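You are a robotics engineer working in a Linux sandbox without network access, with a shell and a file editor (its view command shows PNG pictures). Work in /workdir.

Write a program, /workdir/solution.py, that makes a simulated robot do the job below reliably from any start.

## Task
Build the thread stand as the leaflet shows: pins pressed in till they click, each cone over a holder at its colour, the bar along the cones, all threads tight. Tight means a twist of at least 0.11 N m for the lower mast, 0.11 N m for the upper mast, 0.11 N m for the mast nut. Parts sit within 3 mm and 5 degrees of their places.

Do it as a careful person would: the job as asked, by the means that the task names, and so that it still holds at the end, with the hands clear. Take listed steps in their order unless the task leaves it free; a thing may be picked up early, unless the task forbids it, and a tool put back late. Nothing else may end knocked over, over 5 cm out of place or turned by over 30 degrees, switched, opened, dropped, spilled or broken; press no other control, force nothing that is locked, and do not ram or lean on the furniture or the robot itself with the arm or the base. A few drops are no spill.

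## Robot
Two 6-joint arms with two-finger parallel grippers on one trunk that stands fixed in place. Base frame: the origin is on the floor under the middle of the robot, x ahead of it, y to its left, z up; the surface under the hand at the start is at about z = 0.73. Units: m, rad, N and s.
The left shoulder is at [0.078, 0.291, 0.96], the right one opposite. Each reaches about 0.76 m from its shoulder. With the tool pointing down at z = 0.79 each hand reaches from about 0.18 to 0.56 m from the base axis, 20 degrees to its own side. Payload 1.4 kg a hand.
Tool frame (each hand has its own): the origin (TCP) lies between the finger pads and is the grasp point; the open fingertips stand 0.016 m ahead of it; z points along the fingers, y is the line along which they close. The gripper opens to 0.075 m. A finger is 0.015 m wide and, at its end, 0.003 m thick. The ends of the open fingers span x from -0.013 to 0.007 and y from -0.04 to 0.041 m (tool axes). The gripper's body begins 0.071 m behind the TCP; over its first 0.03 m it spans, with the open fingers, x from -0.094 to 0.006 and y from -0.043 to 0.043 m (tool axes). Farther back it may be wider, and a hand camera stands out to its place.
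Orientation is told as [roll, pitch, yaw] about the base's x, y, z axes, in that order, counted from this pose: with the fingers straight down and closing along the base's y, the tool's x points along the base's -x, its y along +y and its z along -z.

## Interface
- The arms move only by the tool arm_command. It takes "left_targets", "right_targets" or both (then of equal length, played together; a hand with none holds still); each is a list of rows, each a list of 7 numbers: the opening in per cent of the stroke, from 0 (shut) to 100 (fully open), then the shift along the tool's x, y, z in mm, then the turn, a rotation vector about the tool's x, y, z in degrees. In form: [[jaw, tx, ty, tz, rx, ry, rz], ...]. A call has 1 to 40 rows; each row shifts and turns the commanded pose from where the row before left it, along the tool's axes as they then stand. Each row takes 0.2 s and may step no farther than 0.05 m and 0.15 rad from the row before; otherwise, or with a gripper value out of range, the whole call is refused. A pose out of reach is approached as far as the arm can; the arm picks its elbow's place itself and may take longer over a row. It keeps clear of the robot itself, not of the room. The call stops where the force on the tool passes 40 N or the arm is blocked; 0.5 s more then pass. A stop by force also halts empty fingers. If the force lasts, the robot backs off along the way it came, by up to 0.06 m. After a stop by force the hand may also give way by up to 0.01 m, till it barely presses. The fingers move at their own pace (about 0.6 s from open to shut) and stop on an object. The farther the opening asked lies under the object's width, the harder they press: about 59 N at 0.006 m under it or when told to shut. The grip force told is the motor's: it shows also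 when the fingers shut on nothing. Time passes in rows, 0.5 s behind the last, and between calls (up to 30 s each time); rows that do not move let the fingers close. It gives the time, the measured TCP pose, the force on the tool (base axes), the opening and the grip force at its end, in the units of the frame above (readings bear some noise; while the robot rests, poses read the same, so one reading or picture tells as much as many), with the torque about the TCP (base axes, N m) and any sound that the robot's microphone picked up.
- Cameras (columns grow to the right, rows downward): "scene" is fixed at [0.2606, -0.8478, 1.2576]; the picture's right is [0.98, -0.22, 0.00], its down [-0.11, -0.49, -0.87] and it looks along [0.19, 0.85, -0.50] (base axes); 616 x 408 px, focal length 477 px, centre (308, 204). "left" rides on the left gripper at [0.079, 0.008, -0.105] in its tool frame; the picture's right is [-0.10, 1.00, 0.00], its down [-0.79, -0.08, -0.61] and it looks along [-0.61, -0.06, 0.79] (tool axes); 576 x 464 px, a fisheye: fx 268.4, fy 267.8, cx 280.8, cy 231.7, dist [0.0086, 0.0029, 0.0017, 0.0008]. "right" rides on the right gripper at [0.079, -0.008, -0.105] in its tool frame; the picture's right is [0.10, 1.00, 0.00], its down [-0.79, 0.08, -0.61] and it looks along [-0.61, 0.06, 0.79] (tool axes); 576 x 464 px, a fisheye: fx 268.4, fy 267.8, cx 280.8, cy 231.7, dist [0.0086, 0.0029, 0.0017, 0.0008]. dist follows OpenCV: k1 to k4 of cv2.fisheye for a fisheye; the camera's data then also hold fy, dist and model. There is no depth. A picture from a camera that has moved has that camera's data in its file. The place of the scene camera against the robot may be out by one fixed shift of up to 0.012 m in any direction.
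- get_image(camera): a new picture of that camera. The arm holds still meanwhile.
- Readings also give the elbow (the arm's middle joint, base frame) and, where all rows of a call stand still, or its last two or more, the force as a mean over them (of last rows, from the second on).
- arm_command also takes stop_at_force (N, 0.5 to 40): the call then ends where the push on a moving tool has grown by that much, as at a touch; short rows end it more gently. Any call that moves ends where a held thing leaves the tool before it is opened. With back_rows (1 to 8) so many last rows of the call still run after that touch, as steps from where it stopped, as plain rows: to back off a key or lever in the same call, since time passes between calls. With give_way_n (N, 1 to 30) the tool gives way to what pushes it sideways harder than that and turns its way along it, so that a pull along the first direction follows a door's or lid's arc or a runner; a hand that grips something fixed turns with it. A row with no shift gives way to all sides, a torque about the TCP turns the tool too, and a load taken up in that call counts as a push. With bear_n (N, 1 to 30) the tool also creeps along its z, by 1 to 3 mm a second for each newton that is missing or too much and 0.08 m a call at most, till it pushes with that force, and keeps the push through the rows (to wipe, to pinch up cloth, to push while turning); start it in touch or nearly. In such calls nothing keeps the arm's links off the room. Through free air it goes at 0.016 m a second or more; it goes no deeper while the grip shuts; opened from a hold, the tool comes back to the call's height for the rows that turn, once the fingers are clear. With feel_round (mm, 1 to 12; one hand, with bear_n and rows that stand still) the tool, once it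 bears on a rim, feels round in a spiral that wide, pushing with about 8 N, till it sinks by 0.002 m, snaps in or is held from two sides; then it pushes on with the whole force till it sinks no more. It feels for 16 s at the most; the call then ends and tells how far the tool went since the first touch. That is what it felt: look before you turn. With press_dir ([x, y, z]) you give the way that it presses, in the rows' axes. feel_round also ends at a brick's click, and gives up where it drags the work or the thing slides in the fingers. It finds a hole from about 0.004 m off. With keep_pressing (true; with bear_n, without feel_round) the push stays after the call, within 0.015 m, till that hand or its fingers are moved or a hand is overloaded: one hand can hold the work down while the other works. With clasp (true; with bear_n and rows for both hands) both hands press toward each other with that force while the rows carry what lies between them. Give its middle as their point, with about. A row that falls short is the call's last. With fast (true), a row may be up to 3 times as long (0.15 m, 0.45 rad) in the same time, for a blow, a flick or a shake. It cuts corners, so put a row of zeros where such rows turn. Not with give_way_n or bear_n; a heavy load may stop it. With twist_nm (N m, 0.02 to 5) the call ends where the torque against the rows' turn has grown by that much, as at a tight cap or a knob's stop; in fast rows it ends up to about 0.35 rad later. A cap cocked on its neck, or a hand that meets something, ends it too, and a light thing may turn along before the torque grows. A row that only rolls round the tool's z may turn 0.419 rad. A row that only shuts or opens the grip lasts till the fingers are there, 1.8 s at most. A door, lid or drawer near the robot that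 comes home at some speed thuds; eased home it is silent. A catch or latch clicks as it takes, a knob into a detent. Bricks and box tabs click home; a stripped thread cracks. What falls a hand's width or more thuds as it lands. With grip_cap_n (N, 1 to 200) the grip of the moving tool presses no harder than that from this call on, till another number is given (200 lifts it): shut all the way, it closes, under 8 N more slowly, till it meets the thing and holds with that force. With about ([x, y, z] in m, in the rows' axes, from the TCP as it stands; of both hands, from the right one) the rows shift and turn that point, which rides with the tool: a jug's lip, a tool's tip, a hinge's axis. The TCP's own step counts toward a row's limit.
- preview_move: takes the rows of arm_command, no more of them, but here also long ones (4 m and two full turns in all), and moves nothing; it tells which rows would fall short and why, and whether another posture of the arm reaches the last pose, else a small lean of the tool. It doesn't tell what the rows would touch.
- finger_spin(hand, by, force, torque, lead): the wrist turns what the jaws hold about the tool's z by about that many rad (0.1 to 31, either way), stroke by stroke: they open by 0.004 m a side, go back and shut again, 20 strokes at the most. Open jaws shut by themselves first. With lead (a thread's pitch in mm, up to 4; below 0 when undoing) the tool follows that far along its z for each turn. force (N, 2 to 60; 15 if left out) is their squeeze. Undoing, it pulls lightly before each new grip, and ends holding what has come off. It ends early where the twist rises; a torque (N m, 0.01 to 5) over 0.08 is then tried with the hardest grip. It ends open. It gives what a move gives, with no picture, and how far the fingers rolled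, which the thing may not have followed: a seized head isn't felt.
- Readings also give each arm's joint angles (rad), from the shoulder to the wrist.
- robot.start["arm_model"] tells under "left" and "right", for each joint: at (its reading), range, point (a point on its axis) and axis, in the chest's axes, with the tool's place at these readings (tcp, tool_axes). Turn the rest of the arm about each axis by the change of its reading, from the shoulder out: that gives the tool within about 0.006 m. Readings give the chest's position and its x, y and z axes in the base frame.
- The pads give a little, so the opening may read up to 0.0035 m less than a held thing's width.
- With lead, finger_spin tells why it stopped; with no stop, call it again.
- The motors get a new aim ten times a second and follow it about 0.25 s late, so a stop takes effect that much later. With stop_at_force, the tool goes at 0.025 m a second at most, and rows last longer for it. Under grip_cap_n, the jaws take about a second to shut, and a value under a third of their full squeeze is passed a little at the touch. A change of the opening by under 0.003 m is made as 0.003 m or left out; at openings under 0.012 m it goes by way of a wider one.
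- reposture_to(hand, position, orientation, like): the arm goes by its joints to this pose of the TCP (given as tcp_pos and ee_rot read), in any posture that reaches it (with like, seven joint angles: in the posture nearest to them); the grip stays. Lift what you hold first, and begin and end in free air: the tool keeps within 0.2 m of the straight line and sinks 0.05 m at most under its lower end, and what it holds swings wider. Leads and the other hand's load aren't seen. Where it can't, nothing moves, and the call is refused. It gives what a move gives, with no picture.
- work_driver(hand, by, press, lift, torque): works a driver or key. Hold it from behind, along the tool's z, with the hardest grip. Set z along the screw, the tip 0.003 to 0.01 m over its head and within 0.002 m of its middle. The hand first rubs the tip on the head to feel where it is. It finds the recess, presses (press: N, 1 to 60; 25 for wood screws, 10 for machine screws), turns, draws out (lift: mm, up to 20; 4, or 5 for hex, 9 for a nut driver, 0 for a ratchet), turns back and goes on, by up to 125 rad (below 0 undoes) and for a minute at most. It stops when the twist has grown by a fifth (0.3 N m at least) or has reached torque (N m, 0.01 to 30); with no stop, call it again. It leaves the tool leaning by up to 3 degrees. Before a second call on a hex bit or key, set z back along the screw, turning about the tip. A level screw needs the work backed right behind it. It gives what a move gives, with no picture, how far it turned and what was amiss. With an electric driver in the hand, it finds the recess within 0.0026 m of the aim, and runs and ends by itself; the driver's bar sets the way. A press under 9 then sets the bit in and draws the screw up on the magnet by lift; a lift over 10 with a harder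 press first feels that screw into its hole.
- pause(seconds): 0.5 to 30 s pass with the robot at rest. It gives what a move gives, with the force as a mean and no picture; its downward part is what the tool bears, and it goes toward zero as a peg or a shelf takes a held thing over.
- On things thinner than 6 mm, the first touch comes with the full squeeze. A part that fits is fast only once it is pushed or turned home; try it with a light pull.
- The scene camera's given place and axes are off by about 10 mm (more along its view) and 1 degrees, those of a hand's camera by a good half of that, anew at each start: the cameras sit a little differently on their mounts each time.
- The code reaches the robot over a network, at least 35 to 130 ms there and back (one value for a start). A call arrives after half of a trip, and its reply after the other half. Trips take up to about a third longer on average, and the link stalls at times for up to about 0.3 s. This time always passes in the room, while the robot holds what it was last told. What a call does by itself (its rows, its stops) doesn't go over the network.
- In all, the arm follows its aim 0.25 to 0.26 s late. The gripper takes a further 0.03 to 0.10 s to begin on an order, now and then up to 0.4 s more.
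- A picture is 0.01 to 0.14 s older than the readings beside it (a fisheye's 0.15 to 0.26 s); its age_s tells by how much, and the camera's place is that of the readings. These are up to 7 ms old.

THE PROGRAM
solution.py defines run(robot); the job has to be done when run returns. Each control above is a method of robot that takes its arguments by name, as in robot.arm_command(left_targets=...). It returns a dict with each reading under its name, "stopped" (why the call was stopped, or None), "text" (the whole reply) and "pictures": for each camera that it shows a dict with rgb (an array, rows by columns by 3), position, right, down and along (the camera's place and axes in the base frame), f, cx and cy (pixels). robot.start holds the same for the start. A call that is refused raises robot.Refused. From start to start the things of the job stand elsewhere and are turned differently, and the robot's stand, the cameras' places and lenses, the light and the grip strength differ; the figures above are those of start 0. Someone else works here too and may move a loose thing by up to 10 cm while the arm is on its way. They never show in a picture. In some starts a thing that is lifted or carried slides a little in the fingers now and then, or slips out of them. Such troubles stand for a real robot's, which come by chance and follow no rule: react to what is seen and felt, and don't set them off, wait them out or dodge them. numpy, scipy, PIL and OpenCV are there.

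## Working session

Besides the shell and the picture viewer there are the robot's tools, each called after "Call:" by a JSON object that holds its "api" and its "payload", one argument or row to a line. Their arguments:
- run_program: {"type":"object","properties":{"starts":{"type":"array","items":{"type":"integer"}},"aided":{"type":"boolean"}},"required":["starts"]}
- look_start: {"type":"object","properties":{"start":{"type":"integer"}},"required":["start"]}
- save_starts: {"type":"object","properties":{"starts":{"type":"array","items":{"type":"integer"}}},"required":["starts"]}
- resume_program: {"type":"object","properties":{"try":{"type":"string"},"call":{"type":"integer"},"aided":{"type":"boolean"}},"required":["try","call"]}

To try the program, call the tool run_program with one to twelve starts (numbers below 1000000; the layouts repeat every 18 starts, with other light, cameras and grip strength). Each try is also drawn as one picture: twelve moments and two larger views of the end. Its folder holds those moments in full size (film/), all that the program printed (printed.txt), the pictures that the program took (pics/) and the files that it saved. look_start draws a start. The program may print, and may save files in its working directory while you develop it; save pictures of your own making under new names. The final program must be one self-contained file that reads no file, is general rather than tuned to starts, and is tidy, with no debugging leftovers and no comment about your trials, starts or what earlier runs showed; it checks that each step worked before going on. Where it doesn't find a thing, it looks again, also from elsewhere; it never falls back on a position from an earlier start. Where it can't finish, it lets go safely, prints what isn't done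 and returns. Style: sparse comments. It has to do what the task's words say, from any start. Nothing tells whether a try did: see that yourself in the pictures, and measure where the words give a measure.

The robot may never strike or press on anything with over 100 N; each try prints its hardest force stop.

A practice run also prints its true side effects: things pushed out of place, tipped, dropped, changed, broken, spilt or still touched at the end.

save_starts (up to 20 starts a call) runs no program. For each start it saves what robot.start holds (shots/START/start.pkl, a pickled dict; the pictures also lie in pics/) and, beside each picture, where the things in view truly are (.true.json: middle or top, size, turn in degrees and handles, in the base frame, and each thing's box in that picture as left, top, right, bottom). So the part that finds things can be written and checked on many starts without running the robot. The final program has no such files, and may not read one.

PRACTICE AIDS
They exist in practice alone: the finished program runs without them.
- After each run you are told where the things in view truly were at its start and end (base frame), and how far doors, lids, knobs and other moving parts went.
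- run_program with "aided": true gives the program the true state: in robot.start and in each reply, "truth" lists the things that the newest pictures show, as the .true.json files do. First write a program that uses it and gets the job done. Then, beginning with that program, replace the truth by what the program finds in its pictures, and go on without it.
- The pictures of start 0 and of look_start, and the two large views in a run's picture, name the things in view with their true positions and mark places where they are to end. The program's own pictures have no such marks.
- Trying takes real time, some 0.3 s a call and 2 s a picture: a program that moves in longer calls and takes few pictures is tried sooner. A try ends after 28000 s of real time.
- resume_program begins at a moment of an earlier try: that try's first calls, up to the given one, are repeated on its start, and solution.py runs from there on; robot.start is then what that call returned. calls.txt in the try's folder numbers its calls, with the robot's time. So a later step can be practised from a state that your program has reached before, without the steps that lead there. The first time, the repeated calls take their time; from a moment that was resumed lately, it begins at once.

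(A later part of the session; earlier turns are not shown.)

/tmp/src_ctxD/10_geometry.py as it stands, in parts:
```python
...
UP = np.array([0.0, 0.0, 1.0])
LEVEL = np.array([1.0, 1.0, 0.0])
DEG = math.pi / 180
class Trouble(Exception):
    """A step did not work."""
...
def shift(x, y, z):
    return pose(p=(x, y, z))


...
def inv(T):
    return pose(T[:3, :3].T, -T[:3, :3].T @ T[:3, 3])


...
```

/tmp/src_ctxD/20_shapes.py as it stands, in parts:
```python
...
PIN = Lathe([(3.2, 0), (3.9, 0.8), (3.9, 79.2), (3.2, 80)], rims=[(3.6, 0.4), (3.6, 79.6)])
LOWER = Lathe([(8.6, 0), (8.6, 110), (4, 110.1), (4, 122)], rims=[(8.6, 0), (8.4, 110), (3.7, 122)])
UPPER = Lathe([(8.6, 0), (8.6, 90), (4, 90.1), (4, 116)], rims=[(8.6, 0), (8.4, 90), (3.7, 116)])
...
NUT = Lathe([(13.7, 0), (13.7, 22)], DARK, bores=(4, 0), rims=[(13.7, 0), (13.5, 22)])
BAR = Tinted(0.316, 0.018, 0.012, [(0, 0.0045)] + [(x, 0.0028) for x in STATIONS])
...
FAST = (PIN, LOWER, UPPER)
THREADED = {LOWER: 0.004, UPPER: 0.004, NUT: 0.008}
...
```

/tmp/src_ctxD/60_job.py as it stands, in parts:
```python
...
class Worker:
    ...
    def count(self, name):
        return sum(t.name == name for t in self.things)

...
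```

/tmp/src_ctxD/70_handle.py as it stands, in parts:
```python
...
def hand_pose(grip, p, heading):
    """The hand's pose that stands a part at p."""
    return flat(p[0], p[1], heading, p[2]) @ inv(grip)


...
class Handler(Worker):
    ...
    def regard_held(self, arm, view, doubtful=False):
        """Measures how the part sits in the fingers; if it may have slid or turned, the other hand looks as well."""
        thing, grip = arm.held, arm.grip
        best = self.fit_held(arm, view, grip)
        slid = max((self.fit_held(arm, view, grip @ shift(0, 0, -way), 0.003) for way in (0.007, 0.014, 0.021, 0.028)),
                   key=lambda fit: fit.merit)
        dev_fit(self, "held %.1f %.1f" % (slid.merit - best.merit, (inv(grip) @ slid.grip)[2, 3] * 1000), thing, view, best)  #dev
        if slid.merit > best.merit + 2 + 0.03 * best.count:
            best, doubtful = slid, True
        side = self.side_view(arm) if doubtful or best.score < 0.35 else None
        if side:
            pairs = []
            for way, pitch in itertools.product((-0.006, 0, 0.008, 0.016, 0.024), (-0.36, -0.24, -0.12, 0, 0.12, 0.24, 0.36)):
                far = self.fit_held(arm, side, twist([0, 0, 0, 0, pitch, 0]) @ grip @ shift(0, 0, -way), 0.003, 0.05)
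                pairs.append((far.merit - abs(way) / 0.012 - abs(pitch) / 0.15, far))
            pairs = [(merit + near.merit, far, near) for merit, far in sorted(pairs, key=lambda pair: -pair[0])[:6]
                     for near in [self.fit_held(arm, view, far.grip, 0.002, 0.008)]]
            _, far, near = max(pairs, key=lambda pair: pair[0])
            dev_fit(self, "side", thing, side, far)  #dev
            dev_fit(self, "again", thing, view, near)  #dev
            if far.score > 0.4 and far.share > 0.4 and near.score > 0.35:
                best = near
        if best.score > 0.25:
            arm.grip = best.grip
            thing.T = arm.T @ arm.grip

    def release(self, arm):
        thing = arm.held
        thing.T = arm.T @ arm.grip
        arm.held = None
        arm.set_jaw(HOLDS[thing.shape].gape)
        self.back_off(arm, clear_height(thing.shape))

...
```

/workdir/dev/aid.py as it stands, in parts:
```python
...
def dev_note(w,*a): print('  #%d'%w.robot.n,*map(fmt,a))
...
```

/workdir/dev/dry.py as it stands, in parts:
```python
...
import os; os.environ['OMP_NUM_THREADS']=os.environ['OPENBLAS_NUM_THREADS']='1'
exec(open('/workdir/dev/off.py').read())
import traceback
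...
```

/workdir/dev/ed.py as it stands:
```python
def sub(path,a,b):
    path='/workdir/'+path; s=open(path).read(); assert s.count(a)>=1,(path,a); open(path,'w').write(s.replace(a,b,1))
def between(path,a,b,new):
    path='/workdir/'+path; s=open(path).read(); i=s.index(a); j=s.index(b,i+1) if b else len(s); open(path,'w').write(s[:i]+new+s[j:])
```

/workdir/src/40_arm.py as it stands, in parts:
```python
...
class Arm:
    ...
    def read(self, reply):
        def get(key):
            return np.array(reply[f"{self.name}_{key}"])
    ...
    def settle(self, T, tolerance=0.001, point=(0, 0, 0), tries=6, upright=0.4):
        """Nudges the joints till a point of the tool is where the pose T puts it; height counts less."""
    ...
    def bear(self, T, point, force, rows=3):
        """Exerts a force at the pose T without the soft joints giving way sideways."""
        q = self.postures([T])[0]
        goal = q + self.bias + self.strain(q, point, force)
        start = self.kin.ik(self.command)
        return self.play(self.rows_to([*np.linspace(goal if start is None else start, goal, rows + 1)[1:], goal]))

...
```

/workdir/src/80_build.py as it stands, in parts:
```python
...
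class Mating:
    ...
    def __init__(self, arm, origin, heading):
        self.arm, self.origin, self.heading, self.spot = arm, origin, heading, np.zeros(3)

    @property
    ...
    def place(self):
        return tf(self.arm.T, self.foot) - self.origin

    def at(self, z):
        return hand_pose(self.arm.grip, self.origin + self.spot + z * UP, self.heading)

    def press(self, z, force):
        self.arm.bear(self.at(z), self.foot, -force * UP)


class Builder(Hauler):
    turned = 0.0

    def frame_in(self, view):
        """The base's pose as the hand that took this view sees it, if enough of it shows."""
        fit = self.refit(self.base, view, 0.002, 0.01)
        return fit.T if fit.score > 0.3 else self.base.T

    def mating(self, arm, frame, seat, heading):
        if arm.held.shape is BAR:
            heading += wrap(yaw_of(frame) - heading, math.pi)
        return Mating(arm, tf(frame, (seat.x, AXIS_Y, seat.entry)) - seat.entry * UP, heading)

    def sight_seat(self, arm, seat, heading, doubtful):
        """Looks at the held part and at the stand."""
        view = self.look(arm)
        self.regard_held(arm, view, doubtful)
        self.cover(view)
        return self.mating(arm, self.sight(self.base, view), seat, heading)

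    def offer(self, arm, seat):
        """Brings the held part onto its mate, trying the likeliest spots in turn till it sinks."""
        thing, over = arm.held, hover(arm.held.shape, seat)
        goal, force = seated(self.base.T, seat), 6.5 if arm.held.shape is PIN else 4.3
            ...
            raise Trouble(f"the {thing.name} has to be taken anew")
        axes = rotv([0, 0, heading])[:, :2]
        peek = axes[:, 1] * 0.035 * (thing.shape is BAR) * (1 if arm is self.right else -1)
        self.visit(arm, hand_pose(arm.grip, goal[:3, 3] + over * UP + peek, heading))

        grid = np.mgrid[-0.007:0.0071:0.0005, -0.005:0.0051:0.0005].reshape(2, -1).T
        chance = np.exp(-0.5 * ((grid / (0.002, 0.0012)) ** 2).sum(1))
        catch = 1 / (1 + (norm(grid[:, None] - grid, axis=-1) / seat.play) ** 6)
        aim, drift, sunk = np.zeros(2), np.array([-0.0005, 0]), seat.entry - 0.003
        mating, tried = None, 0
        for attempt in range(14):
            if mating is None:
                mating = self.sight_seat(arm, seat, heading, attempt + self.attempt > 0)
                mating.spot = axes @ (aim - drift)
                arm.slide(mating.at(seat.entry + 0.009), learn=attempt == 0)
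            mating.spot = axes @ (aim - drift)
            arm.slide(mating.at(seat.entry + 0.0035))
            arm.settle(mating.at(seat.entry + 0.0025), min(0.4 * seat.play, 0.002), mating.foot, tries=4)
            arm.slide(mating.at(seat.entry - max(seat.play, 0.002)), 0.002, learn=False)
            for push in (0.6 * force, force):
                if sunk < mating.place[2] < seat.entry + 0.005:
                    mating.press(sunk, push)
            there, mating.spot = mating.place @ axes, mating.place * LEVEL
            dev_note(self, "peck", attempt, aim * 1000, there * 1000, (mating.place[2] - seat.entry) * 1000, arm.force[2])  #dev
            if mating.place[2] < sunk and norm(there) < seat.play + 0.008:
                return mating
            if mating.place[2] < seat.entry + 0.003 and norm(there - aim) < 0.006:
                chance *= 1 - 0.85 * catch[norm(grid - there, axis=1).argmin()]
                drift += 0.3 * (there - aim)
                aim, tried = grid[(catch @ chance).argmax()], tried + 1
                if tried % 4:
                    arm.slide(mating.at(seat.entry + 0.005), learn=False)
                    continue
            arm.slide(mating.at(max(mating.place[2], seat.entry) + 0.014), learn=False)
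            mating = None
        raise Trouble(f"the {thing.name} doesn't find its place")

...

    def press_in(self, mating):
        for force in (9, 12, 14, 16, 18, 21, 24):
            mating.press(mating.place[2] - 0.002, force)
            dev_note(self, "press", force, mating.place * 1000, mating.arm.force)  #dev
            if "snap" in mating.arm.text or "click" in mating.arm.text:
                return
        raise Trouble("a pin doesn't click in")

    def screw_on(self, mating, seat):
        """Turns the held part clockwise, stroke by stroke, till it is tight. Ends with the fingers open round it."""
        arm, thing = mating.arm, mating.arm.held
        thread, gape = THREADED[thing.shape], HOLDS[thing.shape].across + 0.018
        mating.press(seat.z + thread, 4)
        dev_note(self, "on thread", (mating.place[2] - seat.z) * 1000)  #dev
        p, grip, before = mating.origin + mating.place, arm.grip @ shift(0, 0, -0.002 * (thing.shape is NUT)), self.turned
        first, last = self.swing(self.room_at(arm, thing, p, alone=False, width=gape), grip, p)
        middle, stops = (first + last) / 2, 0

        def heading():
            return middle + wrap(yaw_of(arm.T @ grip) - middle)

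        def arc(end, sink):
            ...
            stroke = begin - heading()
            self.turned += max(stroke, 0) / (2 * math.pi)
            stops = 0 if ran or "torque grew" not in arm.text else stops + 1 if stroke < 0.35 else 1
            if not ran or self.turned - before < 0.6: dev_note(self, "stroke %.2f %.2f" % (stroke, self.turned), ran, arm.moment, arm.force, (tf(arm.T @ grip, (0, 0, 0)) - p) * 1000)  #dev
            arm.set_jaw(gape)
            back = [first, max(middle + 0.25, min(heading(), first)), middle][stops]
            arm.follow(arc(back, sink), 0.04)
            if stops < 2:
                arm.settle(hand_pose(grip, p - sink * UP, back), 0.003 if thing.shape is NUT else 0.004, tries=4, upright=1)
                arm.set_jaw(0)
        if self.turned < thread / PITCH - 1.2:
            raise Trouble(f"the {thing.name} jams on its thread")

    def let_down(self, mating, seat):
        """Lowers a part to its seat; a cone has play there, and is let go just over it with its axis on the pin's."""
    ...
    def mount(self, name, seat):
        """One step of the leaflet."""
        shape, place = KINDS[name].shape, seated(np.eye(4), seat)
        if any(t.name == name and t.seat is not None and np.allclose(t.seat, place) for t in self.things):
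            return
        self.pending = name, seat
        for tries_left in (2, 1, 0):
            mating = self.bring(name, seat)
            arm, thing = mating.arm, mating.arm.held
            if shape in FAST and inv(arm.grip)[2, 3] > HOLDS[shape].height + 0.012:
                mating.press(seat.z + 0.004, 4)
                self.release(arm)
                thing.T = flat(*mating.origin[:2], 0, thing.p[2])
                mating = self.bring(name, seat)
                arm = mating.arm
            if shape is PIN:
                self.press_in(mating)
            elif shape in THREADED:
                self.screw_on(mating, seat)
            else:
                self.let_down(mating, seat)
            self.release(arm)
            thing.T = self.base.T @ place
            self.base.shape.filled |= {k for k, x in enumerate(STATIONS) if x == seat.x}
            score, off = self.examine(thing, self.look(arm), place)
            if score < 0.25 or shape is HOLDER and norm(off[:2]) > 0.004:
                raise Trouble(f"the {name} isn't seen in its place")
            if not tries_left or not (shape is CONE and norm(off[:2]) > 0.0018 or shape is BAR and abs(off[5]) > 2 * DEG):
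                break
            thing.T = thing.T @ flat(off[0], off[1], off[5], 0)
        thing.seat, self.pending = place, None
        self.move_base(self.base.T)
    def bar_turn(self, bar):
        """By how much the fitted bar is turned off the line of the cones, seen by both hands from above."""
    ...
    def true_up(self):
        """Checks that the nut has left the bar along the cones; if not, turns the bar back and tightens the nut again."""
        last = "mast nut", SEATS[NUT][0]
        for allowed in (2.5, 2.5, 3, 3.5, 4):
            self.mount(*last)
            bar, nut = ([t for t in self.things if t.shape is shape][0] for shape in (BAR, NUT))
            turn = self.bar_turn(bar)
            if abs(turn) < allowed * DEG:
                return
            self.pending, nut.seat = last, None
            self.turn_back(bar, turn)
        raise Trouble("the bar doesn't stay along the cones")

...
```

```bash
cd /workdir; sed -n 1,227p src/30_vision.py | sed -n 60,227p; grep -h " side " runs/*/out.txt | cut -c1-150 | awk '{print}' | tail -60
```

```text
            L = np.log(self.img + 4)
            F = np.dstack([L.mean(-1), L[..., 0] - L[..., 2], L[..., 1] - (L[..., 0] + L[..., 2]) / 2])
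            uv = np.moveaxis(np.indices(F.shape[:2])[::-1], 0, -1)
            place = (uv - self.c) / 280
            basis = np.dstack([np.ones(F.shape[:2]), place, (place ** 2).sum(-1)])
            rays = self.rays(uv[::4, ::4])
            X = self.T[:3, 3] + rays * (self.T[2, 3] - TABLE) / np.maximum(-rays[..., 2:], 1e-3)
            bare = (np.abs(X[..., 0] - 0.5) < 0.17) & (np.abs(X[..., 1]) < 0.46) & (self.depth()[::4, ::4] > 1)
            A, S = basis[::4, ::4][bare], F[::4, ::4][bare]
            model = np.zeros((4, 3))
            model[0] = np.median(S if len(S) > 50 else F[self.inside], 0)
            for width in (3, 2, 1.5, 1) if len(S) > 50 else ():
                w = A / (1 + np.square((S - A @ model) / (0.1, 0.03, 0.02) / width).sum(1, keepdims=True)) ** 2
                model = np.linalg.solve(w.T @ A + np.diag([0, 2, 2, 2]), w.T @ S)
            self.tinted = (F - basis @ model).astype(np.float32)
        return self.tinted

    def forget(self):
        self.slopes, self.tinted = {}, None

    def slope(self, blur):
        if blur not in self.slopes:
            soft = cv2.GaussianBlur(self.img, (0, 0), blur)
            self.slopes[blur] = [cv2.Sobel(soft, cv2.CV_32F, *d, ksize=1) * (0.6 + 0.7 * blur)
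                                 for d in ((1, 0), (0, 1))]
        return self.slopes[blur]


class Sight:
    """A shape's edges as one view should show them; the shape lies at offset in the frame T."""

    def __init__(self, view, depth, shape, T, offset=np.eye(4)):
        self.view = view
        C = inv(view.T) @ T
        E = shape.edges(inv(C @ offset)[:3, 3])
        E = np.c_[tf(offset, E[:, :3]), E[:, 3:6] @ offset[:3, :3].T, E[:, 6:]]
        X = tf(C, E[:, :3])
        uv = view.pixels(X)
        free = view.sample(depth, uv, cv2.INTER_NEAREST) > norm(X, axis=1)
        self.share = free.mean()
        self.E, X, self.uv = E[free], X[free], uv[free]
        tangent = view.pixels(X + 1e-4 * self.E[:, 3:6] @ C[:3, :3].T) - self.uv
        self.tangent = tangent / (norm(tangent, axis=1, keepdims=True) + 1e-12)
        self.normal = self.tangent[:, ::-1] * (1, -1)
        D = np.stack([(view.pixels(X + 1e-5 * C[:3, k]) - self.uv) / 1e-5 for k in range(3)], -1)
        self.flow = np.concatenate([D, np.cross(self.E[:, None, :3], D)], -1)
        self.J = np.einsum("nk,nkj->nj", self.normal, self.flow)
        self.upright = np.abs(self.E[:, 5]) > 0.5
        self.signed = self.E[:, 6:].any(1)
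        self.step = (self.E[:, 6:] / (norm(self.E[:, 6:], axis=1, keepdims=True) + 1e-9)).astype(np.float32)

    def strength(self, G):
        return np.where(self.signed, np.maximum((G * self.step).sum(-1), 0), norm(G, axis=-1))

    def scores(self, moves, blur):
        """How well the picture bears out each small move of the shape."""
        uv = self.uv + (moves @ self.flow.reshape(-1, 6).T).reshape(len(moves), -1, 2)
        gx, gy = (self.view.sample(g, uv) for g in self.view.slope(blur))
        n = self.normal.astype(np.float32)
        across = self.strength(gx * n[:, :1] + gy * n[:, 1:])
        along = norm(gx * n[:, 1:] - gy * n[:, :1], axis=-1)
        s = np.maximum(across - 0.7 * along, 0)
        return (s / (s + 12)).sum(1)

    def offsets(self, reach):
        """The way to the likeliest edge along each normal, in pixels, and its weight."""
        s = np.arange(-reach - 1, reach + 1.01, 0.5)
        P = sum(self.view.sample(self.view.img, self.uv + s[:, None, None] * self.normal + k * self.tangent)
                for k in (-1, 0, 1)) / 3
        S, s = self.strength(P[2:] - P[:-2]), s[1:-1]
        peaks = np.where((S[1:-1] >= S[:-2]) & (S[1:-1] > S[2:]), S[1:-1], 0)
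        k = (np.minimum(peaks, 30) * np.exp(-0.5 * (s[1:-1, None] / (0.6 * reach)) ** 2)).argmax(0) + 1
        i = np.arange(len(k))
        a, b, c = S[k - 1, i], S[k, i], S[k + 1, i]
        return s[k] + 0.25 * np.clip((a - c) / (a - 2 * b + c - 1e-9), -1, 1), np.clip((peaks[k - 1, i] - 3) / 9, 0, 1)


class Fit:
    """The pose of joined things that best explains some views, from a guess T (covariance in its own axes)."""

    def __init__(self, views, things, T, cov, search=True):
        self.pieces = [(v, v.depth([t, *t.under]), t.shape, inv(things[0].T) @ t.T) for v in views for t in things]
        self.guess, self.prior = T, np.linalg.inv(cov)
        self.merit, self.T, self.info, self.score, self.count, self.share = -np.inf, T, np.zeros((6, 6)), 0.0, 0, 0.0
        starts = self.search(cov) if search else [T]
        results = [self.refine(start) for start in starts]
        if results:
            self.merit, self.T, self.info, self.score, self.count, self.share = max(results, key=lambda r: r[0])

    def sights(self, T):
        sights = [Sight(view, depth, shape, T, offset) for view, depth, shape, offset in self.pieces]
        return [s for s in sights if len(s.E) > 5]

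    def search(self, cov):
        rng = np.random.default_rng(0)
        sights = self.sights(self.guess)
        if not sights:
            return []
        root = np.linalg.cholesky(cov)
        flow = np.vstack([s.J for s in sights]) @ root
        size, axes = np.linalg.eigh(flow.T @ flow / len(flow))
        size = np.sqrt(np.maximum(size, 1e-9))
        draws = rng.normal(size=(int(np.clip(150 * np.prod(np.maximum(size / 1.5, 1)), 200, 2500)), 6)) * 1.2
        grain = float(np.clip(np.prod(np.maximum(4 * size, 1.5)) ** (1 / 6) / 2, 1, 3))
        for blur in (round(grain), 1, 1):
            value = sum(s.scores(draws @ axes.T @ root.T, blur) for s in sights) - 0.5 * (draws ** 2).sum(1)
            best = []
            for k in np.argsort(-value)[:200]:
                if all(norm((draws[k] - other) * size) > 2.0 for other in best):
                    best.append(draws[k])
                if len(best) == 5:
                    break
            jitter = rng.normal(size=(60, 6)) * np.minimum(0.8 * blur / size, 0.5) * (np.arange(60) > 0)[:, None]
            draws = np.vstack([b + jitter for b in best])
        return [self.guess @ twist(root @ axes @ b) for b in best[:3]]

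    def refine(self, T):
        """Least squares on the edges; a seventh unknown is how much blur swells the upright outlines."""
        info, score, count, share, merit = np.zeros((7, 7)), 0.0, 0, 0.0, -np.inf
        prior = block_diag(self.prior, 0.4 ** -2)
        for reach in (4, 3, 2, 2):
            sights = self.sights(T)
            if not sights:
                break
            J = np.vstack([np.c_[s.J, s.upright] for s in sights])
            offset, weight = np.hstack([s.offsets(reach) for s in sights])
            off, move, sigma = np.r_[untwist(inv(self.guess) @ T), 0], np.zeros(7), 0.25 * reach
            for _ in range(4):
                w = weight / (1 + ((offset - J @ move) / sigma) ** 2) ** 2 / (2 * sigma) ** 2
                info = J.T @ (w[:, None] * J)
                move = np.linalg.solve(info + prior, J.T @ (w * offset) - prior @ off)
            T = T @ twist(move[:6])
            hits = (weight * np.exp(-0.5 * ((offset - J @ move) / 0.7) ** 2)).sum()
            score, count, share = hits / len(J), len(J), max(s.share for s in sights)
            merit = hits - 0.3 * count - 0.5 * (off + move) @ prior @ (off + move)
        return merit, T, info[:6, :6], score, count, share

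    @property
    def cov(self):
        return np.linalg.inv(self.info + self.prior)


def camera_doubt(view, T, metres, radians):
    """What the doubt about a camera's pose means for a thing at T, in that thing's axes."""
    A = adjoint(inv(T) @ view.T)
    return A @ spread(*[metres] * 3, *[radians] * 3) @ A.T


def fingertips(views):
    """The two open fingertips in a camera's picture, from pictures with changing backgrounds."""
    grey = np.percentile([v.img.mean(-1) for v in views], 75, axis=0).astype(np.float32)
    cx, cy = views[0].c.astype(int)
    dark = np.percentile(grey[cy + 40:cy + 90, cx - 130:cx + 130], 15)
    light = np.percentile(grey[cy - 100:cy - 70, cx - 100:cx + 100], 40)
    fine = cv2.resize(grey, None, fx=4, fy=4, interpolation=cv2.INTER_CUBIC)
    tips = []
    for x0, x1 in ((cx - 125, cx), (cx + 10, cx + 135)):
        window = fine[4 * (cy - 70):4 * (cy + 30), 4 * x0:4 * x1]
        level = (dark + light) / 2
        for _ in range(2):
            _, parts = cv2.connectedComponents((window < level).astype(np.uint8))
            rows, cols = np.nonzero(parts == np.bincount(np.r_[0, parts[-1][parts[-1] > 0]]).argmax())
            top, middle = rows.min(), cols[rows < rows.min() + 12].mean()
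            level = (dark + np.median(window[max(top - 24, 0):top + 1, max(int(middle) - 20, 0):int(middle) + 20])) / 2
        tips.append((x0 + (middle - 1.5) / 4, cy - 70 + (top - 2) / 4))
    return np.array(tips)


  #671 side mast nut [ 2.33  0.37  1.8   0.04 -0.21 -0.12] score 0.87 n 21 share 0.38 ([0.448, 0.028], 0.997, -70.0, 0)
  #352 side spool pin [-0.86  0.06  6.55  0.01  0.53  0.02] score 0.46 n 24 share 0.34 ([0.429, 0.069], 0.775, -16.0, 1)
  #518 side red thread cone [-0.83 -1.23  3.92 -0.12  0.16 -0.04] score 0.86 n 86 share 0.47 ([0.445, 0.071], 0.843, 94.0, 1)
  #443 side cone holder [ 0.23  0.16 -0.04  0.   -0.42  0.  ] score 0.46 n 45 share 0.51 ([0.418, -0.138], 0.83, -162.0, 1)
  #636 side mast nut [ 1.26 -0.46  3.5  -0.08 -0.19  0.06] score 0.97 n 8 share 0.14 ([0.454, -0.077], 0.996, -105.0, 1)
  #585 side brown thread cone [ 2.31 -0.84  0.8  -0.06  0.05  0.13] score 0.72 n 113 share 0.61 ([0.429, -0.233], 0.835, -13.0, 1)
  #542 side cone holder [-3.19 -0.42 -1.78 -0.04  2.23  0.12] score 0.69 n 39 share 0.44 ([0.423, 0.046], 0.829, 19.0, 3)
  #279 side spool pin [ 0.47 -0.38  1.63 -0.04 -0.76 -0.02] score 0.73 n 28 share 0.39 ([0.491, -0.111], 0.774, 161.0, 179)
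  #260 side spool pin [-1.   -0.67  0.41 -0.04 -2.44 -0.18] score 0.90 n 30 share 0.43 ([0.485, -0.11], 0.777, 30.0, 1)
  #340 side spool pin [-0.6  -0.27  4.32 -0.04  0.15  0.02] score 0.98 n 27 share 0.39 ([0.491, -0.108], 0.784, -146.0, 180)
  #465 side spool pin [ 0.1  -0.33  1.67 -0.05  0.24  0.02] score 0.50 n 27 share 0.39 ([0.4, 0.084], 0.779, 5.0, 1)
  #838 side upper mast [-1.79  0.11  0.16  0.    1.96  0.02] score 0.94 n 40 share 0.36 ([0.461, -0.05], 0.902, -76.0, 3)
  #1009 side cone holder [ 0.35 -0.91  0.93 -0.11 -0.19  0.  ] score 0.63 n 41 share 0.47 ([0.438, 0.011], 0.836, 56.0, 1)
  #1166 side black thread cone [-3.25 -1.14 -1.31 -0.17  1.27  0.01] score 0.67 n 76 share 0.41 ([0.49, -0.112], 0.84, -60.0, 3)
  #1337 side mast nut [ 4.78 -0.12  4.4  -0.03 -7.44 -0.14] score 0.49 n 23 share 0.41 ([0.465, -0.05], 0.996, 155.0, 1)
  #231 side spool pin [-0.75 -0.08 -0.32  0.   -0.49 -0.07] score 0.84 n 28 share 0.40 ([0.429, -0.132], 0.776, -172.0, 180)
  #399 side lower mast [-0.52 -1.    4.01 -0.13  0.08 -0.03] score 0.97 n 50 share 0.44 ([0.45, 0.009], 0.795, -87.0, 1)
  #578 side cone holder [-1.13 -0.25  1.08 -0.03 -0.33 -0.06] score 0.53 n 41 share 0.47 ([0.44, -0.054], 0.831, -74.0, 0)
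  #752 side blue thread cone [-0.51  0.59  1.44  0.07 -0.07  0.02] score 0.73 n 109 share 0.59 ([0.454, 0.078], 0.84, 145.0, 1)
  #336 side spool pin [-3.44 -0.29  5.49 -0.    1.93 -0.09] score 0.54 n 28 share 0.39 ([0.458, -0.19], 0.781, 54.0, 180)
  #365 side spool pin [-3.67 -0.41  5.9  -0.01  1.98 -0.11] score 0.58 n 28 share 0.39 ([0.458, -0.191], 0.782, 53.0, 180)
  #396 side spool pin [-0.27  0.13  4.86  0.03 -0.13 -0.02] score 0.48 n 27 share 0.38 ([0.46, -0.191], 0.781, 53.0, 180)
  #426 side spool pin [-0.81 -0.04  5.19  0.02 -0.2  -0.05] score 0.54 n 27 share 0.38 ([0.458, -0.189], 0.782, 52.0, 180)
  #458 side spool pin [-3.7  -0.41  5.5  -0.01  1.68 -0.12] score 0.86 n 28 share 0.39 ([0.461, -0.192], 0.783, 52.0, 180)
  #313 side spool pin [ 0.22 -0.42 -1.99 -0.05  0.31 -0.03] score 0.88 n 32 share 0.46 ([0.467, -0.211], 0.772, -8.0, 1)
```

```bash
cd /workdir; cp -r src /tmp/src_ctxE; cat dev/ed.py; cat > /tmp/p1.py <<'EOF'
import sys; sys.path.insert(0,'/workdir/dev')
from ed import *
f='/workdir/src/80_build.py'
s=open(f).read()
def rep(a,b):
    global s
    assert s.count(a)==1,(s.count(a),a)
    s=s.replace(a,b)
rep('''        self.arm, self.origin, self.heading, self.spot = arm, origin, heading, np.zeros(3)
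''','''        self.arm, self.origin, self.heading = arm, origin, heading
        self.spot, self.home = np.zeros(3), False
''')
rep('''        self.arm.bear(self.at(z), self.foot, -force * UP)

''','''        self.arm.bear(self.at(z), self.foot, -force * UP)

    def press_in(self, seat):
        """Presses a pin harder and harder; tells whether it has clicked in."""
        for force in (9, 12, 14, 16, 18, 21):
            if not self.home:
                self.press(self.place[2] - 0.002, force)
                dev_note(self.arm, "press", force, self.place * 1000, self.arm.force)  #dev
                self.home = "snap" in self.arm.text or "click" in self.arm.text
        return self.home or self.place[2] < seat.z - 0.0035

    def has_sunk(self, seat, rim):
        """Presses on a part that seems to have found its mate, whose rim is at this height; tells whether it has."""
        arm = self.arm
        if arm.held.shape is not PIN:
            depth = min(seat.entry - seat.z - THREADED.get(arm.held.shape, 0), 0.01)
            if self.place[2] > seat.entry - 0.8 * depth:
                self.press(seat.entry - depth, 4)
            dev_note(arm, "sunk", (self.place[2] - seat.entry) * 1000, depth * 1000)  #dev
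            return self.place[2] < rim - 0.68 * depth
        if self.press_in(seat):
            return True
        arm.grip = arm.grip @ shift(0, 0, max(seat.entry - 0.007 - self.place[2], 0))
        return False

''')
rep('''    def press_in(self, mating):
        for force in (9, 12, 14, 16, 18, 21, 24):
            mating.press(mating.place[2] - 0.002, force)
            dev_note(self, "press", force, mating.place * 1000, mating.arm.force)  #dev
            if "snap" in mating.arm.text or "click" in mating.arm.text:
                return
        raise Trouble("a pin doesn't click in")

''','')
rep('''        aim, drift, sunk = np.zeros(2), np.array([-0.0005, 0]), seat.entry - 0.003
''','''        aim, drift, rim = np.zeros(2), np.array([-0.0005, 0]), seat.entry
''')
rep('''                if sunk < mating.place[2] < seat.entry + 0.005:
                    mating.press(sunk, push)
            there, mating.spot = mating.place @ axes, mating.place * LEVEL
            dev_note(self, "peck", attempt, aim * 1000, there * 1000, (mating.place[2] - seat.entry) * 1000, arm.force[2])  #dev
            if mating.place[2] < sunk and norm(there) < seat.play + 0.008:
                return mating
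            if mating.place[2] < seat.entry + 0.003 and norm(there - aim) < 0.006:
                chance *= 1 - 0.85 * catch[norm(grid - there, axis=1).argmin()]
                drift += 0.3 * (there - aim)
                aim, tried = grid[(catch @ chance).argmax()], tried + 1
                if tried % 4:
''','''                if rim - 0.003 < mating.place[2] < seat.entry + 0.005:
                    mating.press(seat.entry - 0.003, push)
            there, mating.spot, height = mating.place @ axes, mating.place * LEVEL, mating.place[2]
            dev_note(self, "peck", attempt, aim * 1000, there * 1000, (height - seat.entry) * 1000, arm.force[2])  #dev
            low = height < rim - 0.003
            if low and norm(there) < seat.play + 0.008 and mating.has_sunk(seat, rim):
                return mating
            if height < seat.entry + 0.003 and norm(there - aim) < 0.006:
                chance *= 1 - (0.6 if low else 0.85) * catch[norm(grid - there, axis=1).argmin()]
                drift += 0.3 * (there - aim)
                aim, tried = grid[(catch @ chance).argmax()], tried + 1
                rim = max(rim, min(height + 0.0005, seat.entry + 0.0015))
                if tried % 4 and not low:
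''')
rep('''        mating.press(seat.z + thread, 4)
        dev_note(self, "on thread"''','''        mating.press(seat.z + thread, 4)
        dev_note(self, "on thread"''')
rep('''            if shape in FAST and inv(arm.grip)[2, 3]''','''            if shape in (LOWER, UPPER) and inv(arm.grip)[2, 3]''')
rep('''            if shape is PIN:
                self.press_in(mating)
            elif shape in THREADED:
                self.screw_on(mating, seat)
            else:
                self.let_down(mating, seat)
''','''            if shape in THREADED:
                self.screw_on(mating, seat)
            elif shape is not PIN:
                self.let_down(mating, seat)
            elif not mating.press_in(seat):
                self.offer(arm, seat)
''')
open(f,'w').write(s)
f='/workdir/src/70_handle.py'
s=open(f).read()
rep("if far.score > 0.4 and far.share > 0.4 and near.score > 0.35:","if far.score > 0.4 and far.share > 0.3 and far.count > 20 and near.score > 0.35:")
open(f,'w').write(s)
EOF
python3 /tmp/p1.py
```

```text
def sub(path,a,b):
    path='/workdir/'+path; s=open(path).read(); assert s.count(a)>=1,(path,a); open(path,'w').write(s.replace(a,b,1))
def between(path,a,b,new):
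    path='/workdir/'+path; s=open(path).read(); i=s.index(a); j=s.index(b,i+1) if b else len(s); open(path,'w').write(s[:i]+new+s[j:])
```

```bash
cd /workdir; grep -h "bar turn\|turned back" runs/*/out.txt | head -30; grep -n "stroke\|bar turn\|turned back\|Trouble\|left \[" runs/044_start152/out.txt | tail -42 | cut -c1-200
```

```text
  #744 bar turn [(np.float64(0.84), 41.5), (np.float64(0.84), 41.2)]
  #744 bar turn [(np.float64(0.86), 41.3), (np.float64(0.83), 41.0)]
Trouble: the bar can't be turned back.
  #769 bar turn [(np.float64(0.85), 41.3), (np.float64(0.84), 41.3)]
Trouble: the bar can't be turned back.
  #794 bar turn [(np.float64(0.88), 41.2), (np.float64(0.84), 41.3)]
Trouble: the bar can't be turned back.
  #819 bar turn [(np.float64(0.87), 41.2), (np.float64(0.82), 41.1)]
Trouble: the bar can't be turned back.
  #844 bar turn [(np.float64(0.87), 41.2), (np.float64(0.83), 41.1)]
Trouble: the bar can't be turned back.
  #869 bar turn [(np.float64(0.87), 41.1), (np.float64(0.84), 41.1)]
Trouble: the bar can't be turned back.
  #744 bar turn [(np.float64(0.86), 41.3), (np.float64(0.83), 41.0)]
  #757 turned back 10.29 0.56 [0.15 0.02 0.31] [ 1.1 -1.3  1.5]
  #784 bar turn [(np.float64(0.88), 16.1), (np.float64(0.81), 15.5)]
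  #796 turned back 0.00 1.54 [ 0.14 -0.14  0.61] [-2.2 -2.9 -0.4]
  #821 bar turn [(np.float64(0.88), 6.7), (np.float64(0.8), 6.4)]
  #833 turned back 0.00 1.12 [-0.03  0.11  0.47] [ 2.8 -0.3  0.6]
  #859 bar turn [(np.float64(0.89), 4.2), (np.float64(0.8), 3.8)]
  #867 turned back 0.00 1.28 [0.03 0.08 0.21] [ 0.3 -1.2  0. ]
  #893 bar turn [(np.float64(0.89), 3.8), (np.float64(0.79), 3.3)]
  #899 turned back 0.00 1.03 [0.13 0.21 0.32] [5.5 0.5 1.7]
  #944 bar turn [(np.float64(0.89), 4.2), (np.float64(0.82), 3.9)]
  #954 turned back 0.00 1.20 [ 0.01 -0.01  0.22] [ 1.3  0.1 -0.6]
  #979 bar turn [(np.float64(0.9), 3.2), (np.float64(0.82), 3.0)]
  #985 turned back 0.00 1.13 [0.09 0.1  0.21] [3.1 0.5 1.7]
  #1010 bar turn [(np.float64(0.89), 4.2), (np.float64(0.81), 3.9)]
  #1018 turned back 0.00 1.25 [0.02 0.14 0.24] [6.  1.4 2.6]
  #1044 bar turn [(np.float64(0.9), 3.2), (np.float64(0.82), 2.8)]
901:  #1844 bar turn [(np.float64(0.9), -41.6), (np.float64(0.92), -41.8)]
903:Trouble: the left hand doesn't get to the thread guide bar.
913:  #1881 stroke 0.07 7.13 False [ 0.07  0.05 -0.21] [ 0.3  0.7 -0.2] [ 0.37  1.58 -1.63]
914:  #1885 stroke 0.09 7.14 False [ 0.09 -0.04 -0.19] [-2.3 -2.1  0. ] [1.31 1.3  0.38]
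915:  #1890 left [ 0.84 -2.73 -0.16 -0.    0.01  0.  ] mast nut [-0.89 -4.29 -0.04  0.03 -0.02 -0.09] score 0.61 n 55 share 1.00 ([0.46, -0.047], 0.969, 80.0, 0)
918:  #1897 bar turn [(np.float64(0.91), -41.3), (np.float64(0.92), -41.3)]
921:Trouble: the fingers missed the thread guide bar.
931:  #1937 stroke 0.07 7.15 False [ 0.02  0.02 -0.25] [1.5 1.4 1.6] [-0.31  0.14 -1.5 ]
932:  #1941 stroke 0.11 7.17 False [ 0.08  0.14 -0.24] [-1.2 -0.8  0.9] [0.97 0.49 0.62]
933:  #1946 left [ 0.81 -2.65 -0.14 -0.    0.    0.  ] mast nut [-1.18 -3.54  0.07  0.06 -0.05  0.05] score 0.56 n 55 share 1.00 ([0.46, -0.047], 0.969, 76.0, 0)
936:  #1953 bar turn [(np.float64(0.91), -41.7), (np.float64(0.94), -41.6)]
939:  #1973 turned back 3.00 -0.98 [-0.07 -0.01  0.04] [-4.6  1.9 -1.9]
944:  #1986 stroke 0.83 7.30 False [-0.02  0.15 -0.19] [5.  5.2 4.9] [ 0.49  2.4  -1.63]
945:  #1990 stroke 0.07 7.31 False [ 0.02  0.09 -0.27] [-5.6 -3.3 -0.3] [ 0.38 -0.65 -0.61]
946:  #1995 left [ 0.79 -2.56 -0.15  0.    0.    0.  ] mast nut [-0.78 -3.22 -0.13  0.07 -0.03 -0.02] score 0.57 n 55 share 1.00 ([0.46, -0.047], 0.969, 78.0, 0)
949:  #2002 bar turn [(np.float64(0.9), -40.3), (np.float64(0.93), -40.3)]
951:Trouble: the left hand doesn't get to the thread guide bar.
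961:  #2042 stroke 0.08 7.32 False [-0.02  0.08 -0.09] [ 1.2 -0.1  0.1] [ 0.28  0.52 -1.45]
962:  #2046 stroke 0.07 7.34 False [-0.02  0.05 -0.18] [-1.1 -0.7 -0.2] [ 0.13 -0.43  0.23]
963:  #2051 left [ 0.72 -2.82 -0.12  0.    0.    0.  ] mast nut [-1.47 -3.96 -0.19  0.01 -0.01  0.18] score 0.61 n 55 share 1.00 ([0.46, -0.047], 0.969, 76.0, 0)
966:  #2058 bar turn [(np.float64(0.91), -41.9), (np.float64(0.93), -41.9)]
969:Trouble: the left hand doesn't get to the thread guide bar.
979:  #2092 stroke 0.03 7.34 False [ 0.04  0.01 -0.23] [-1.1 -0.9  0. ] [-0.12 -0.06 -1.12]
980:  #2096 stroke 0.11 7.36 False [ 0.11  0.05 -0.22] [-2.  -0.6 -0.6] [1.21 0.74 1.03]
981:  #2101 left [ 0.92 -2.36 -0.19 -0.01 -0.   -0.  ] mast nut [-1.56 -4.12 -0.27 -0.02  0.04 -0.14] score 0.54 n 55 share 1.00 ([0.462, -0.048], 0.969, 76.0, 0)
984:  #2108 bar turn [(np.float64(0.9), -41.5), (np.float64(0.92), -41.6)]
987:  #2114 turned back -17.79 -0.43 [-0.02 -0.06 -0.13] [-7.6 -0.8 -0.3]
992:  #2123 stroke 0.49 7.44 False [-0.22  0.05 -0.24] [3.9 4.2 4.2] [-0.36  0.32 -1.65]
993:  #2128 stroke 0.08 7.45 False [ 0.09  0.02 -0.2 ] [-3.7 -2.3 -0.2] [ 0.17 -0.21 -1.13]
994:  #2133 left [ 0.68 -2.37 -0.14 -0.    0.   -0.  ] mast nut [-0.95 -4.06 -0.41 -0.04 -0.01 -0.19] score 0.57 n 54 share 0.98 ([0.462, -0.048], 0.969, 76.0, 0)
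997:  #2140 bar turn [(np.float64(0.9), -41.9), (np.float64(0.92), -42.1)]
1000:  #2148 turned back -18.00 -0.12 [ 0.05 -0.01 -0.11] [ 0.7 -0.4  0.1]
1005:  #2158 stroke 0.50 7.53 False [ 0.08  0.04 -0.17] [3.  1.8 1.6] [-0.53  1.64 -1.84]
1006:  #2162 stroke 0.06 7.54 False [ 0.05  0.16 -0.19] [-3.6 -2.2 -0.2] [ 0.97  0.73 -0.61]
1007:  #2167 left [ 0.76 -2.78 -0.18 -0.   -0.01 -0.  ] mast nut [-0.88 -4.77 -0.24 -0.03  0.01 -0.2 ] score 0.55 n 54 share 0.98 ([0.462, -0.048], 0.969, 76.0, 0)
1010:  #2174 bar turn [(np.float64(0.89), -41.7), (np.float64(0.91), -41.7)]
1013:  #2180 turned back -17.86 -0.20 [-0.06 -0.04 -0.12] [-7.9 -1.1 -0.3]
1018:  #2189 stroke 0.47 7.61 False [ 0.12 -0.02 -0.09] [3.6 2.7 2.9] [-0.51  2.31 -1.51]
1019:  #2194 stroke 0.04 7.62 False [ 0.12  0.03 -0.2 ] [-4.1 -0.2  0.4] [ 0.36  0.45 -1.22]
1020:  #2199 left [ 0.88 -2.77 -0.18 -0.    0.    0.  ] mast nut [-0.78 -4.35 -0.24 -0.02 -0.02 -0.17] score 0.57 n 54 share 0.98 ([0.462, -0.048], 0.969, 76.0, 0)
1023:  #2206 bar turn [(np.float64(0.89), -41.2), (np.float64(0.91), -41.4)]
1025:Trouble: the thread guide bar isn't where it was.
```

```bash
cd /workdir; cat > /tmp/p2.py <<'EOF'
import sys; sys.path.insert(0,'/workdir/dev')
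from ed import *
f='src/80_build.py'
sub(f,'''        return self.home or self.place[2] < seat.z - 0.0035
''','''        self.home = self.home or self.place[2] < seat.z - 0.0035
        return self.home
''')
sub(f,'''                self.offer(arm, seat)
            self.release(arm)''','''                raise Trouble("a pin doesn't click in")
            self.release(arm)''')
sub(f,'''                arm.settle(hand_pose(grip, p - sink * UP, back), 0.003 if thing.shape is NUT else 0.004, tries=4, upright=1)
''','''                ready, near = hand_pose(grip, p - sink * UP, back), 0.003 if thing.shape is NUT else 0.004
                if arm.settle(ready, near, tries=6, upright=1) > near + 0.003:
                    raise Trouble(f"the {arm.name} hand doesn't get back round the {thing.name}")
''')
between(f,'''        for allowed in (2.5, 2.5, 3, 3.5, 4):''','''            self.pending, nut.seat = last, None''','''        for allowed in (2.5, 3, 3.5, 4, 4.5):
            self.mount(*last)
            bar, nut = ([t for t in self.things if t.shape is shape][0] for shape in (BAR, NUT))
            turn = self.bar_turn(bar)
            if -4.5 * DEG < turn < allowed * DEG:
                return
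            if turn < 0:
                break  # turning the clamped bar anticlockwise would undo the mast
''')
EOF
python3 /tmp/p2.py; grep -n "Trouble\|MARK\|DROP\|guess\|close\|missing\|truth\|rescue" runs/044_start155/out.txt | cut -c1-200 | head -60
```

```text
11:    spool pin 0.52 [457. 268. 736.] 11;    cone hold 0.68 [377. 224. 730.] 8;    cone hold 0.71 [480.  33. 730.] 10;    cone hold 0.69 [483. 362. 730.] 13;    cone hold 0.72 [350. 123. 730.] 7;    
13:MARK bearings t=0 checkpoint bearings call 64 real 73 cpu 21
66:MARK drawn t=0 checkpoint drawn call 181 real 179 cpu 32
76:    spool pin 0.46 [458. 268. 736.] 12;    cone hold 0.70 [377. 223. 730.] 9;    cone hold 0.67 [420. 175. 730.] 9;    cone hold 0.77 [572. 223. 730.] 14;    cone hold 0.69 [484. 362. 730.] 13;    
78:MARK s0 spool pin t=0 checkpoint s0 call 221 real 224 cpu 47
82:DROP spool pin row 4 of 34 hand [0.55 0.21 0.91]
83:Trouble: the spool pin slipped out of the fingers.
85:   truth [('spool pin', [0.536, 0.208, 0.734], 90)]
95:    cone hold 0.68 [377. 222. 730.] 9;    cone hold 0.66 [420. 175. 730.] 9;    cone hold 0.73 [580. 226. 730.] 14;    cone hold 0.67 [484. 362. 730.] 13;    mast nut 0.77 [350. 149. 730.] 7;  #249
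104:    cone hold 0.70 [377. 222. 730.] 10;    cone hold 0.70 [580. 227. 730.] 13;    cone hold 0.65 [420. 174. 730.] 10;    cone hold 0.66 [485. 362. 730.] 14;    mast nut 0.79 [350. 148. 730.] 8;  #
105:  #265 guess spool pin 0.41 [ 232.7  -547.95  770.  ] 0.01
106:  #265 guess spool pin 0.39 [ 142.76 -454.23  769.99] 0.01
107:  #265 guess spool pin 0.37 [ 229.54 -522.4   770.03] 0.01
108:  #265 guess spool pin 0.31 [ 146.54 -380.25  734.  ] 89.90
109:  #265 guess spool pin 0.31 [ 146.56 -380.23  734.02] 90.09
110:  #265 guess spool pin 0.30 [432.66 530.56 733.76] 90.04
111:  #269 close spool pin 0.30 0.02 [ 252.59 -540.48  770.02] [-0.  0.  1.]
112:  #269 close spool pin [  7.68 -20.06  -0.02   0.01  -0.     0.01] score 0.57 n 70 share 1.00 ([0.526, 0.17], 0.736, 35.0, 0)
113:  #269 close spool pin [  7.47 -19.89   0.01   0.01   0.    -0.  ] score 0.02 n 66 share 1.00 ([0.526, 0.17], 0.736, 35.0, 0)
114:  #273 close spool pin 0.24 -4.00 [ 139.74 -454.36  770.02] [ 0. -0.  1.]
115:  #273 close spool pin [-0.16  3.16  0.2   0.01  0.   -0.  ] score 0.24 n 70 share 1.00 ([0.526, 0.17], 0.736, 35.0, 0)
116:  #273 close spool pin [-0.22  2.96  0.13  0.    0.    0.  ] score 0.25 n 70 share 1.00 ([0.526, 0.17], 0.736, 35.0, 0)
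117:  #277 close spool pin 0.10 -13.53 [ 234.43 -522.23  770.07] [-0. -0.  1.]
118:  #277 close spool pin [ 0.16 -4.9   0.06 -0.    0.   -0.  ] score 0.07 n 67 share 1.00 ([0.526, 0.17], 0.736, 35.0, 0)
119:  #277 close spool pin [ 0.18 -4.96  0.16 -0.01  0.   -0.  ] score 0.12 n 66 share 1.00 ([0.526, 0.17], 0.736, 35.0, 0)
128:    cone hold 0.72 [377. 222. 730.] 10;    cone hold 0.68 [580. 227. 730.] 13;    cone hold 0.66 [420. 176. 730.] 9;    cone hold 0.66 [485. 362. 730.] 14;    mast nut 0.79 [351. 148. 730.] 8;  #2
129:  #291 guess spool pin 0.51 [190.5  -29.88 770.03] 0.01
130:  #291 guess spool pin 0.46 [434.37 643.5  733.74] 89.91
131:  #291 guess spool pin 0.46 [434.63 643.58 733.71] 90.07
132:  #291 guess spool pin 0.45 [463.93 642.64 733.69] 90.12
133:  #291 guess spool pin 0.45 [298.72 487.56 733.92] 90.22
134:  #291 guess spool pin 0.44 [299.68 487.64 733.97] 89.80
135:  #295 close spool pin 0.05 -17.67 [187.53 -32.09 770.07] [-0.  0.  1.]
136:  #295 close spool pin [-2.2   2.92  0.04 -0.   -0.   -0.  ] score 0.02 n 70 share 1.00 ([0.5, 0.206], 0.736, 35.0, 0)
137:  #295 close spool pin [-2.32  3.19  0.17  0.   -0.    0.01] score 0.08 n 70 share 1.00 ([0.5, 0.206], 0.736, 35.0, 0)
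138:  #296 close spool pin 0.36 3.34 [435.2  643.66 733.6 ] [ 1.   -0.03 -0.  ]
139:  #296 close spool pin 0.36 3.51 [435.1  643.66 733.59] [-1.    0.03 -0.  ]
140:  #296 close spool pin 0.34 2.06 [448.16 643.27 733.53] [-1.    0.03  0.  ]
141:  #296 close spool pin [ 0.15 -0.22 -0.47 -0.16 -0.04 -0.  ] score 0.00 n 0 share 0.00 ([0.475, 0.242], 0.736, 35.0, 0)
142:  #296 close spool pin [ 0.15 -0.22 -0.47 -0.16 -0.04 -0.  ] score 0.00 n 0 share 0.00 ([0.475, 0.242], 0.736, 35.0, 0)
143:  #296 close spool pin [ 0.9   0.38 -0.27 -0.16 -0.05  0.05] score 0.44 n 67 share 1.00 ([0.475, 0.242], 0.736, 35.0, 0)
144:  #296 close spool pin [-0.68 -1.   -0.38 -0.18 -0.02 -0.06] score 0.48 n 68 share 1.00 ([0.475, 0.242], 0.736, 35.0, 0)
145:  #296 close spool pin [ 0.19 -0.19 -0.47 -0.16 -0.04  0.  ] score 0.01 n 27 share 0.41 ([0.475, 0.242], 0.736, 35.0, 0)
146:  #296 close spool pin [ 0.15 -0.22 -0.47 -0.16 -0.04 -0.  ] score 0.00 n 0 share 0.00 ([0.475, 0.242], 0.736, 35.0, 0)
147:  #296 close spool pin [ 0.15 -0.22 -0.47 -0.16 -0.04 -0.  ] score 0.00 n 0 share 0.00 ([0.475, 0.242], 0.736, 35.0, 0)
148:  #296 close spool pin [ 0.15 -0.22 -0.47 -0.16 -0.04 -0.  ] score 0.00 n 0 share 0.00 ([0.475, 0.242], 0.736, 35.0, 0)
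149:  #296 close spool pin [ 0.14 -0.22 -0.47 -0.16 -0.04 -0.  ] score 0.00 n 71 share 1.00 ([0.475, 0.242], 0.736, 35.0, 0)
150:  #296 close spool pin [ 0.15 -0.22 -0.47 -0.16 -0.04 -0.  ] score 0.00 n 0 share 0.00 ([0.475, 0.242], 0.736, 35.0, 0)
151:  #296 close spool pin [-1.21 -0.77 -0.66 -0.16 -0.02 -0.07] score 0.47 n 66 share 1.00 ([0.475, 0.242], 0.736, 35.0, 0)
152:  #296 close spool pin [-1.04 -0.66 -0.79 -0.15 -0.02 -0.06] score 0.51 n 67 share 1.00 ([0.475, 0.242], 0.736, 35.0, 0)
153:  #296 close spool pin [ 0.15 -0.22 -0.47 -0.16 -0.04 -0.  ] score 0.00 n 0 share 0.00 ([0.475, 0.242], 0.736, 35.0, 0)
154:  #296 close spool pin [ 0.15 -0.22 -0.47 -0.16 -0.04 -0.  ] score 0.00 n 0 share 0.00 ([0.475, 0.242], 0.736, 35.0, 0)
155:  #296 close spool pin 0.36 3.49 [464.31 642.75 733.59] [ 1.   -0.03 -0.  ]
156:  #296 close spool pin [ 0.11  0.27  0.37  0.21 -0.02  0.  ] score 0.00 n 0 share 0.00 ([0.475, 0.242], 0.736, 35.0, 0)
157:  #296 close spool pin [ 0.11  0.27  0.37  0.21 -0.02  0.  ] score 0.00 n 0 share 0.00 ([0.475, 0.242], 0.736, 35.0, 0)
158:  #296 close spool pin [ 0.84 -0.34  0.26  0.22 -0.01 -0.05] score 0.46 n 67 share 1.00 ([0.475, 0.242], 0.736, 35.0, 0)
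159:  #296 close spool pin [-0.62  1.01  0.2   0.19 -0.03  0.06] score 0.45 n 58 share 0.82 ([0.475, 0.242], 0.736, 35.0, 0)
160:  #296 close spool pin [ 0.15  0.25  0.37  0.22 -0.02 -0.  ] score 0.00 n 46 share 0.70 ([0.475, 0.242], 0.736, 35.0, 0)
161:  #296 close spool pin [ 0.11  0.27  0.37  0.21 -0.02  0.  ] score 0.00 n 0 share 0.00 ([0.475, 0.242], 0.736, 35.0, 0)
162:  #296 close spool pin [ 0.11  0.27  0.37  0.21 -0.02  0.  ] score 0.00 n 0 share 0.00 ([0.475, 0.242], 0.736, 35.0, 0)
```

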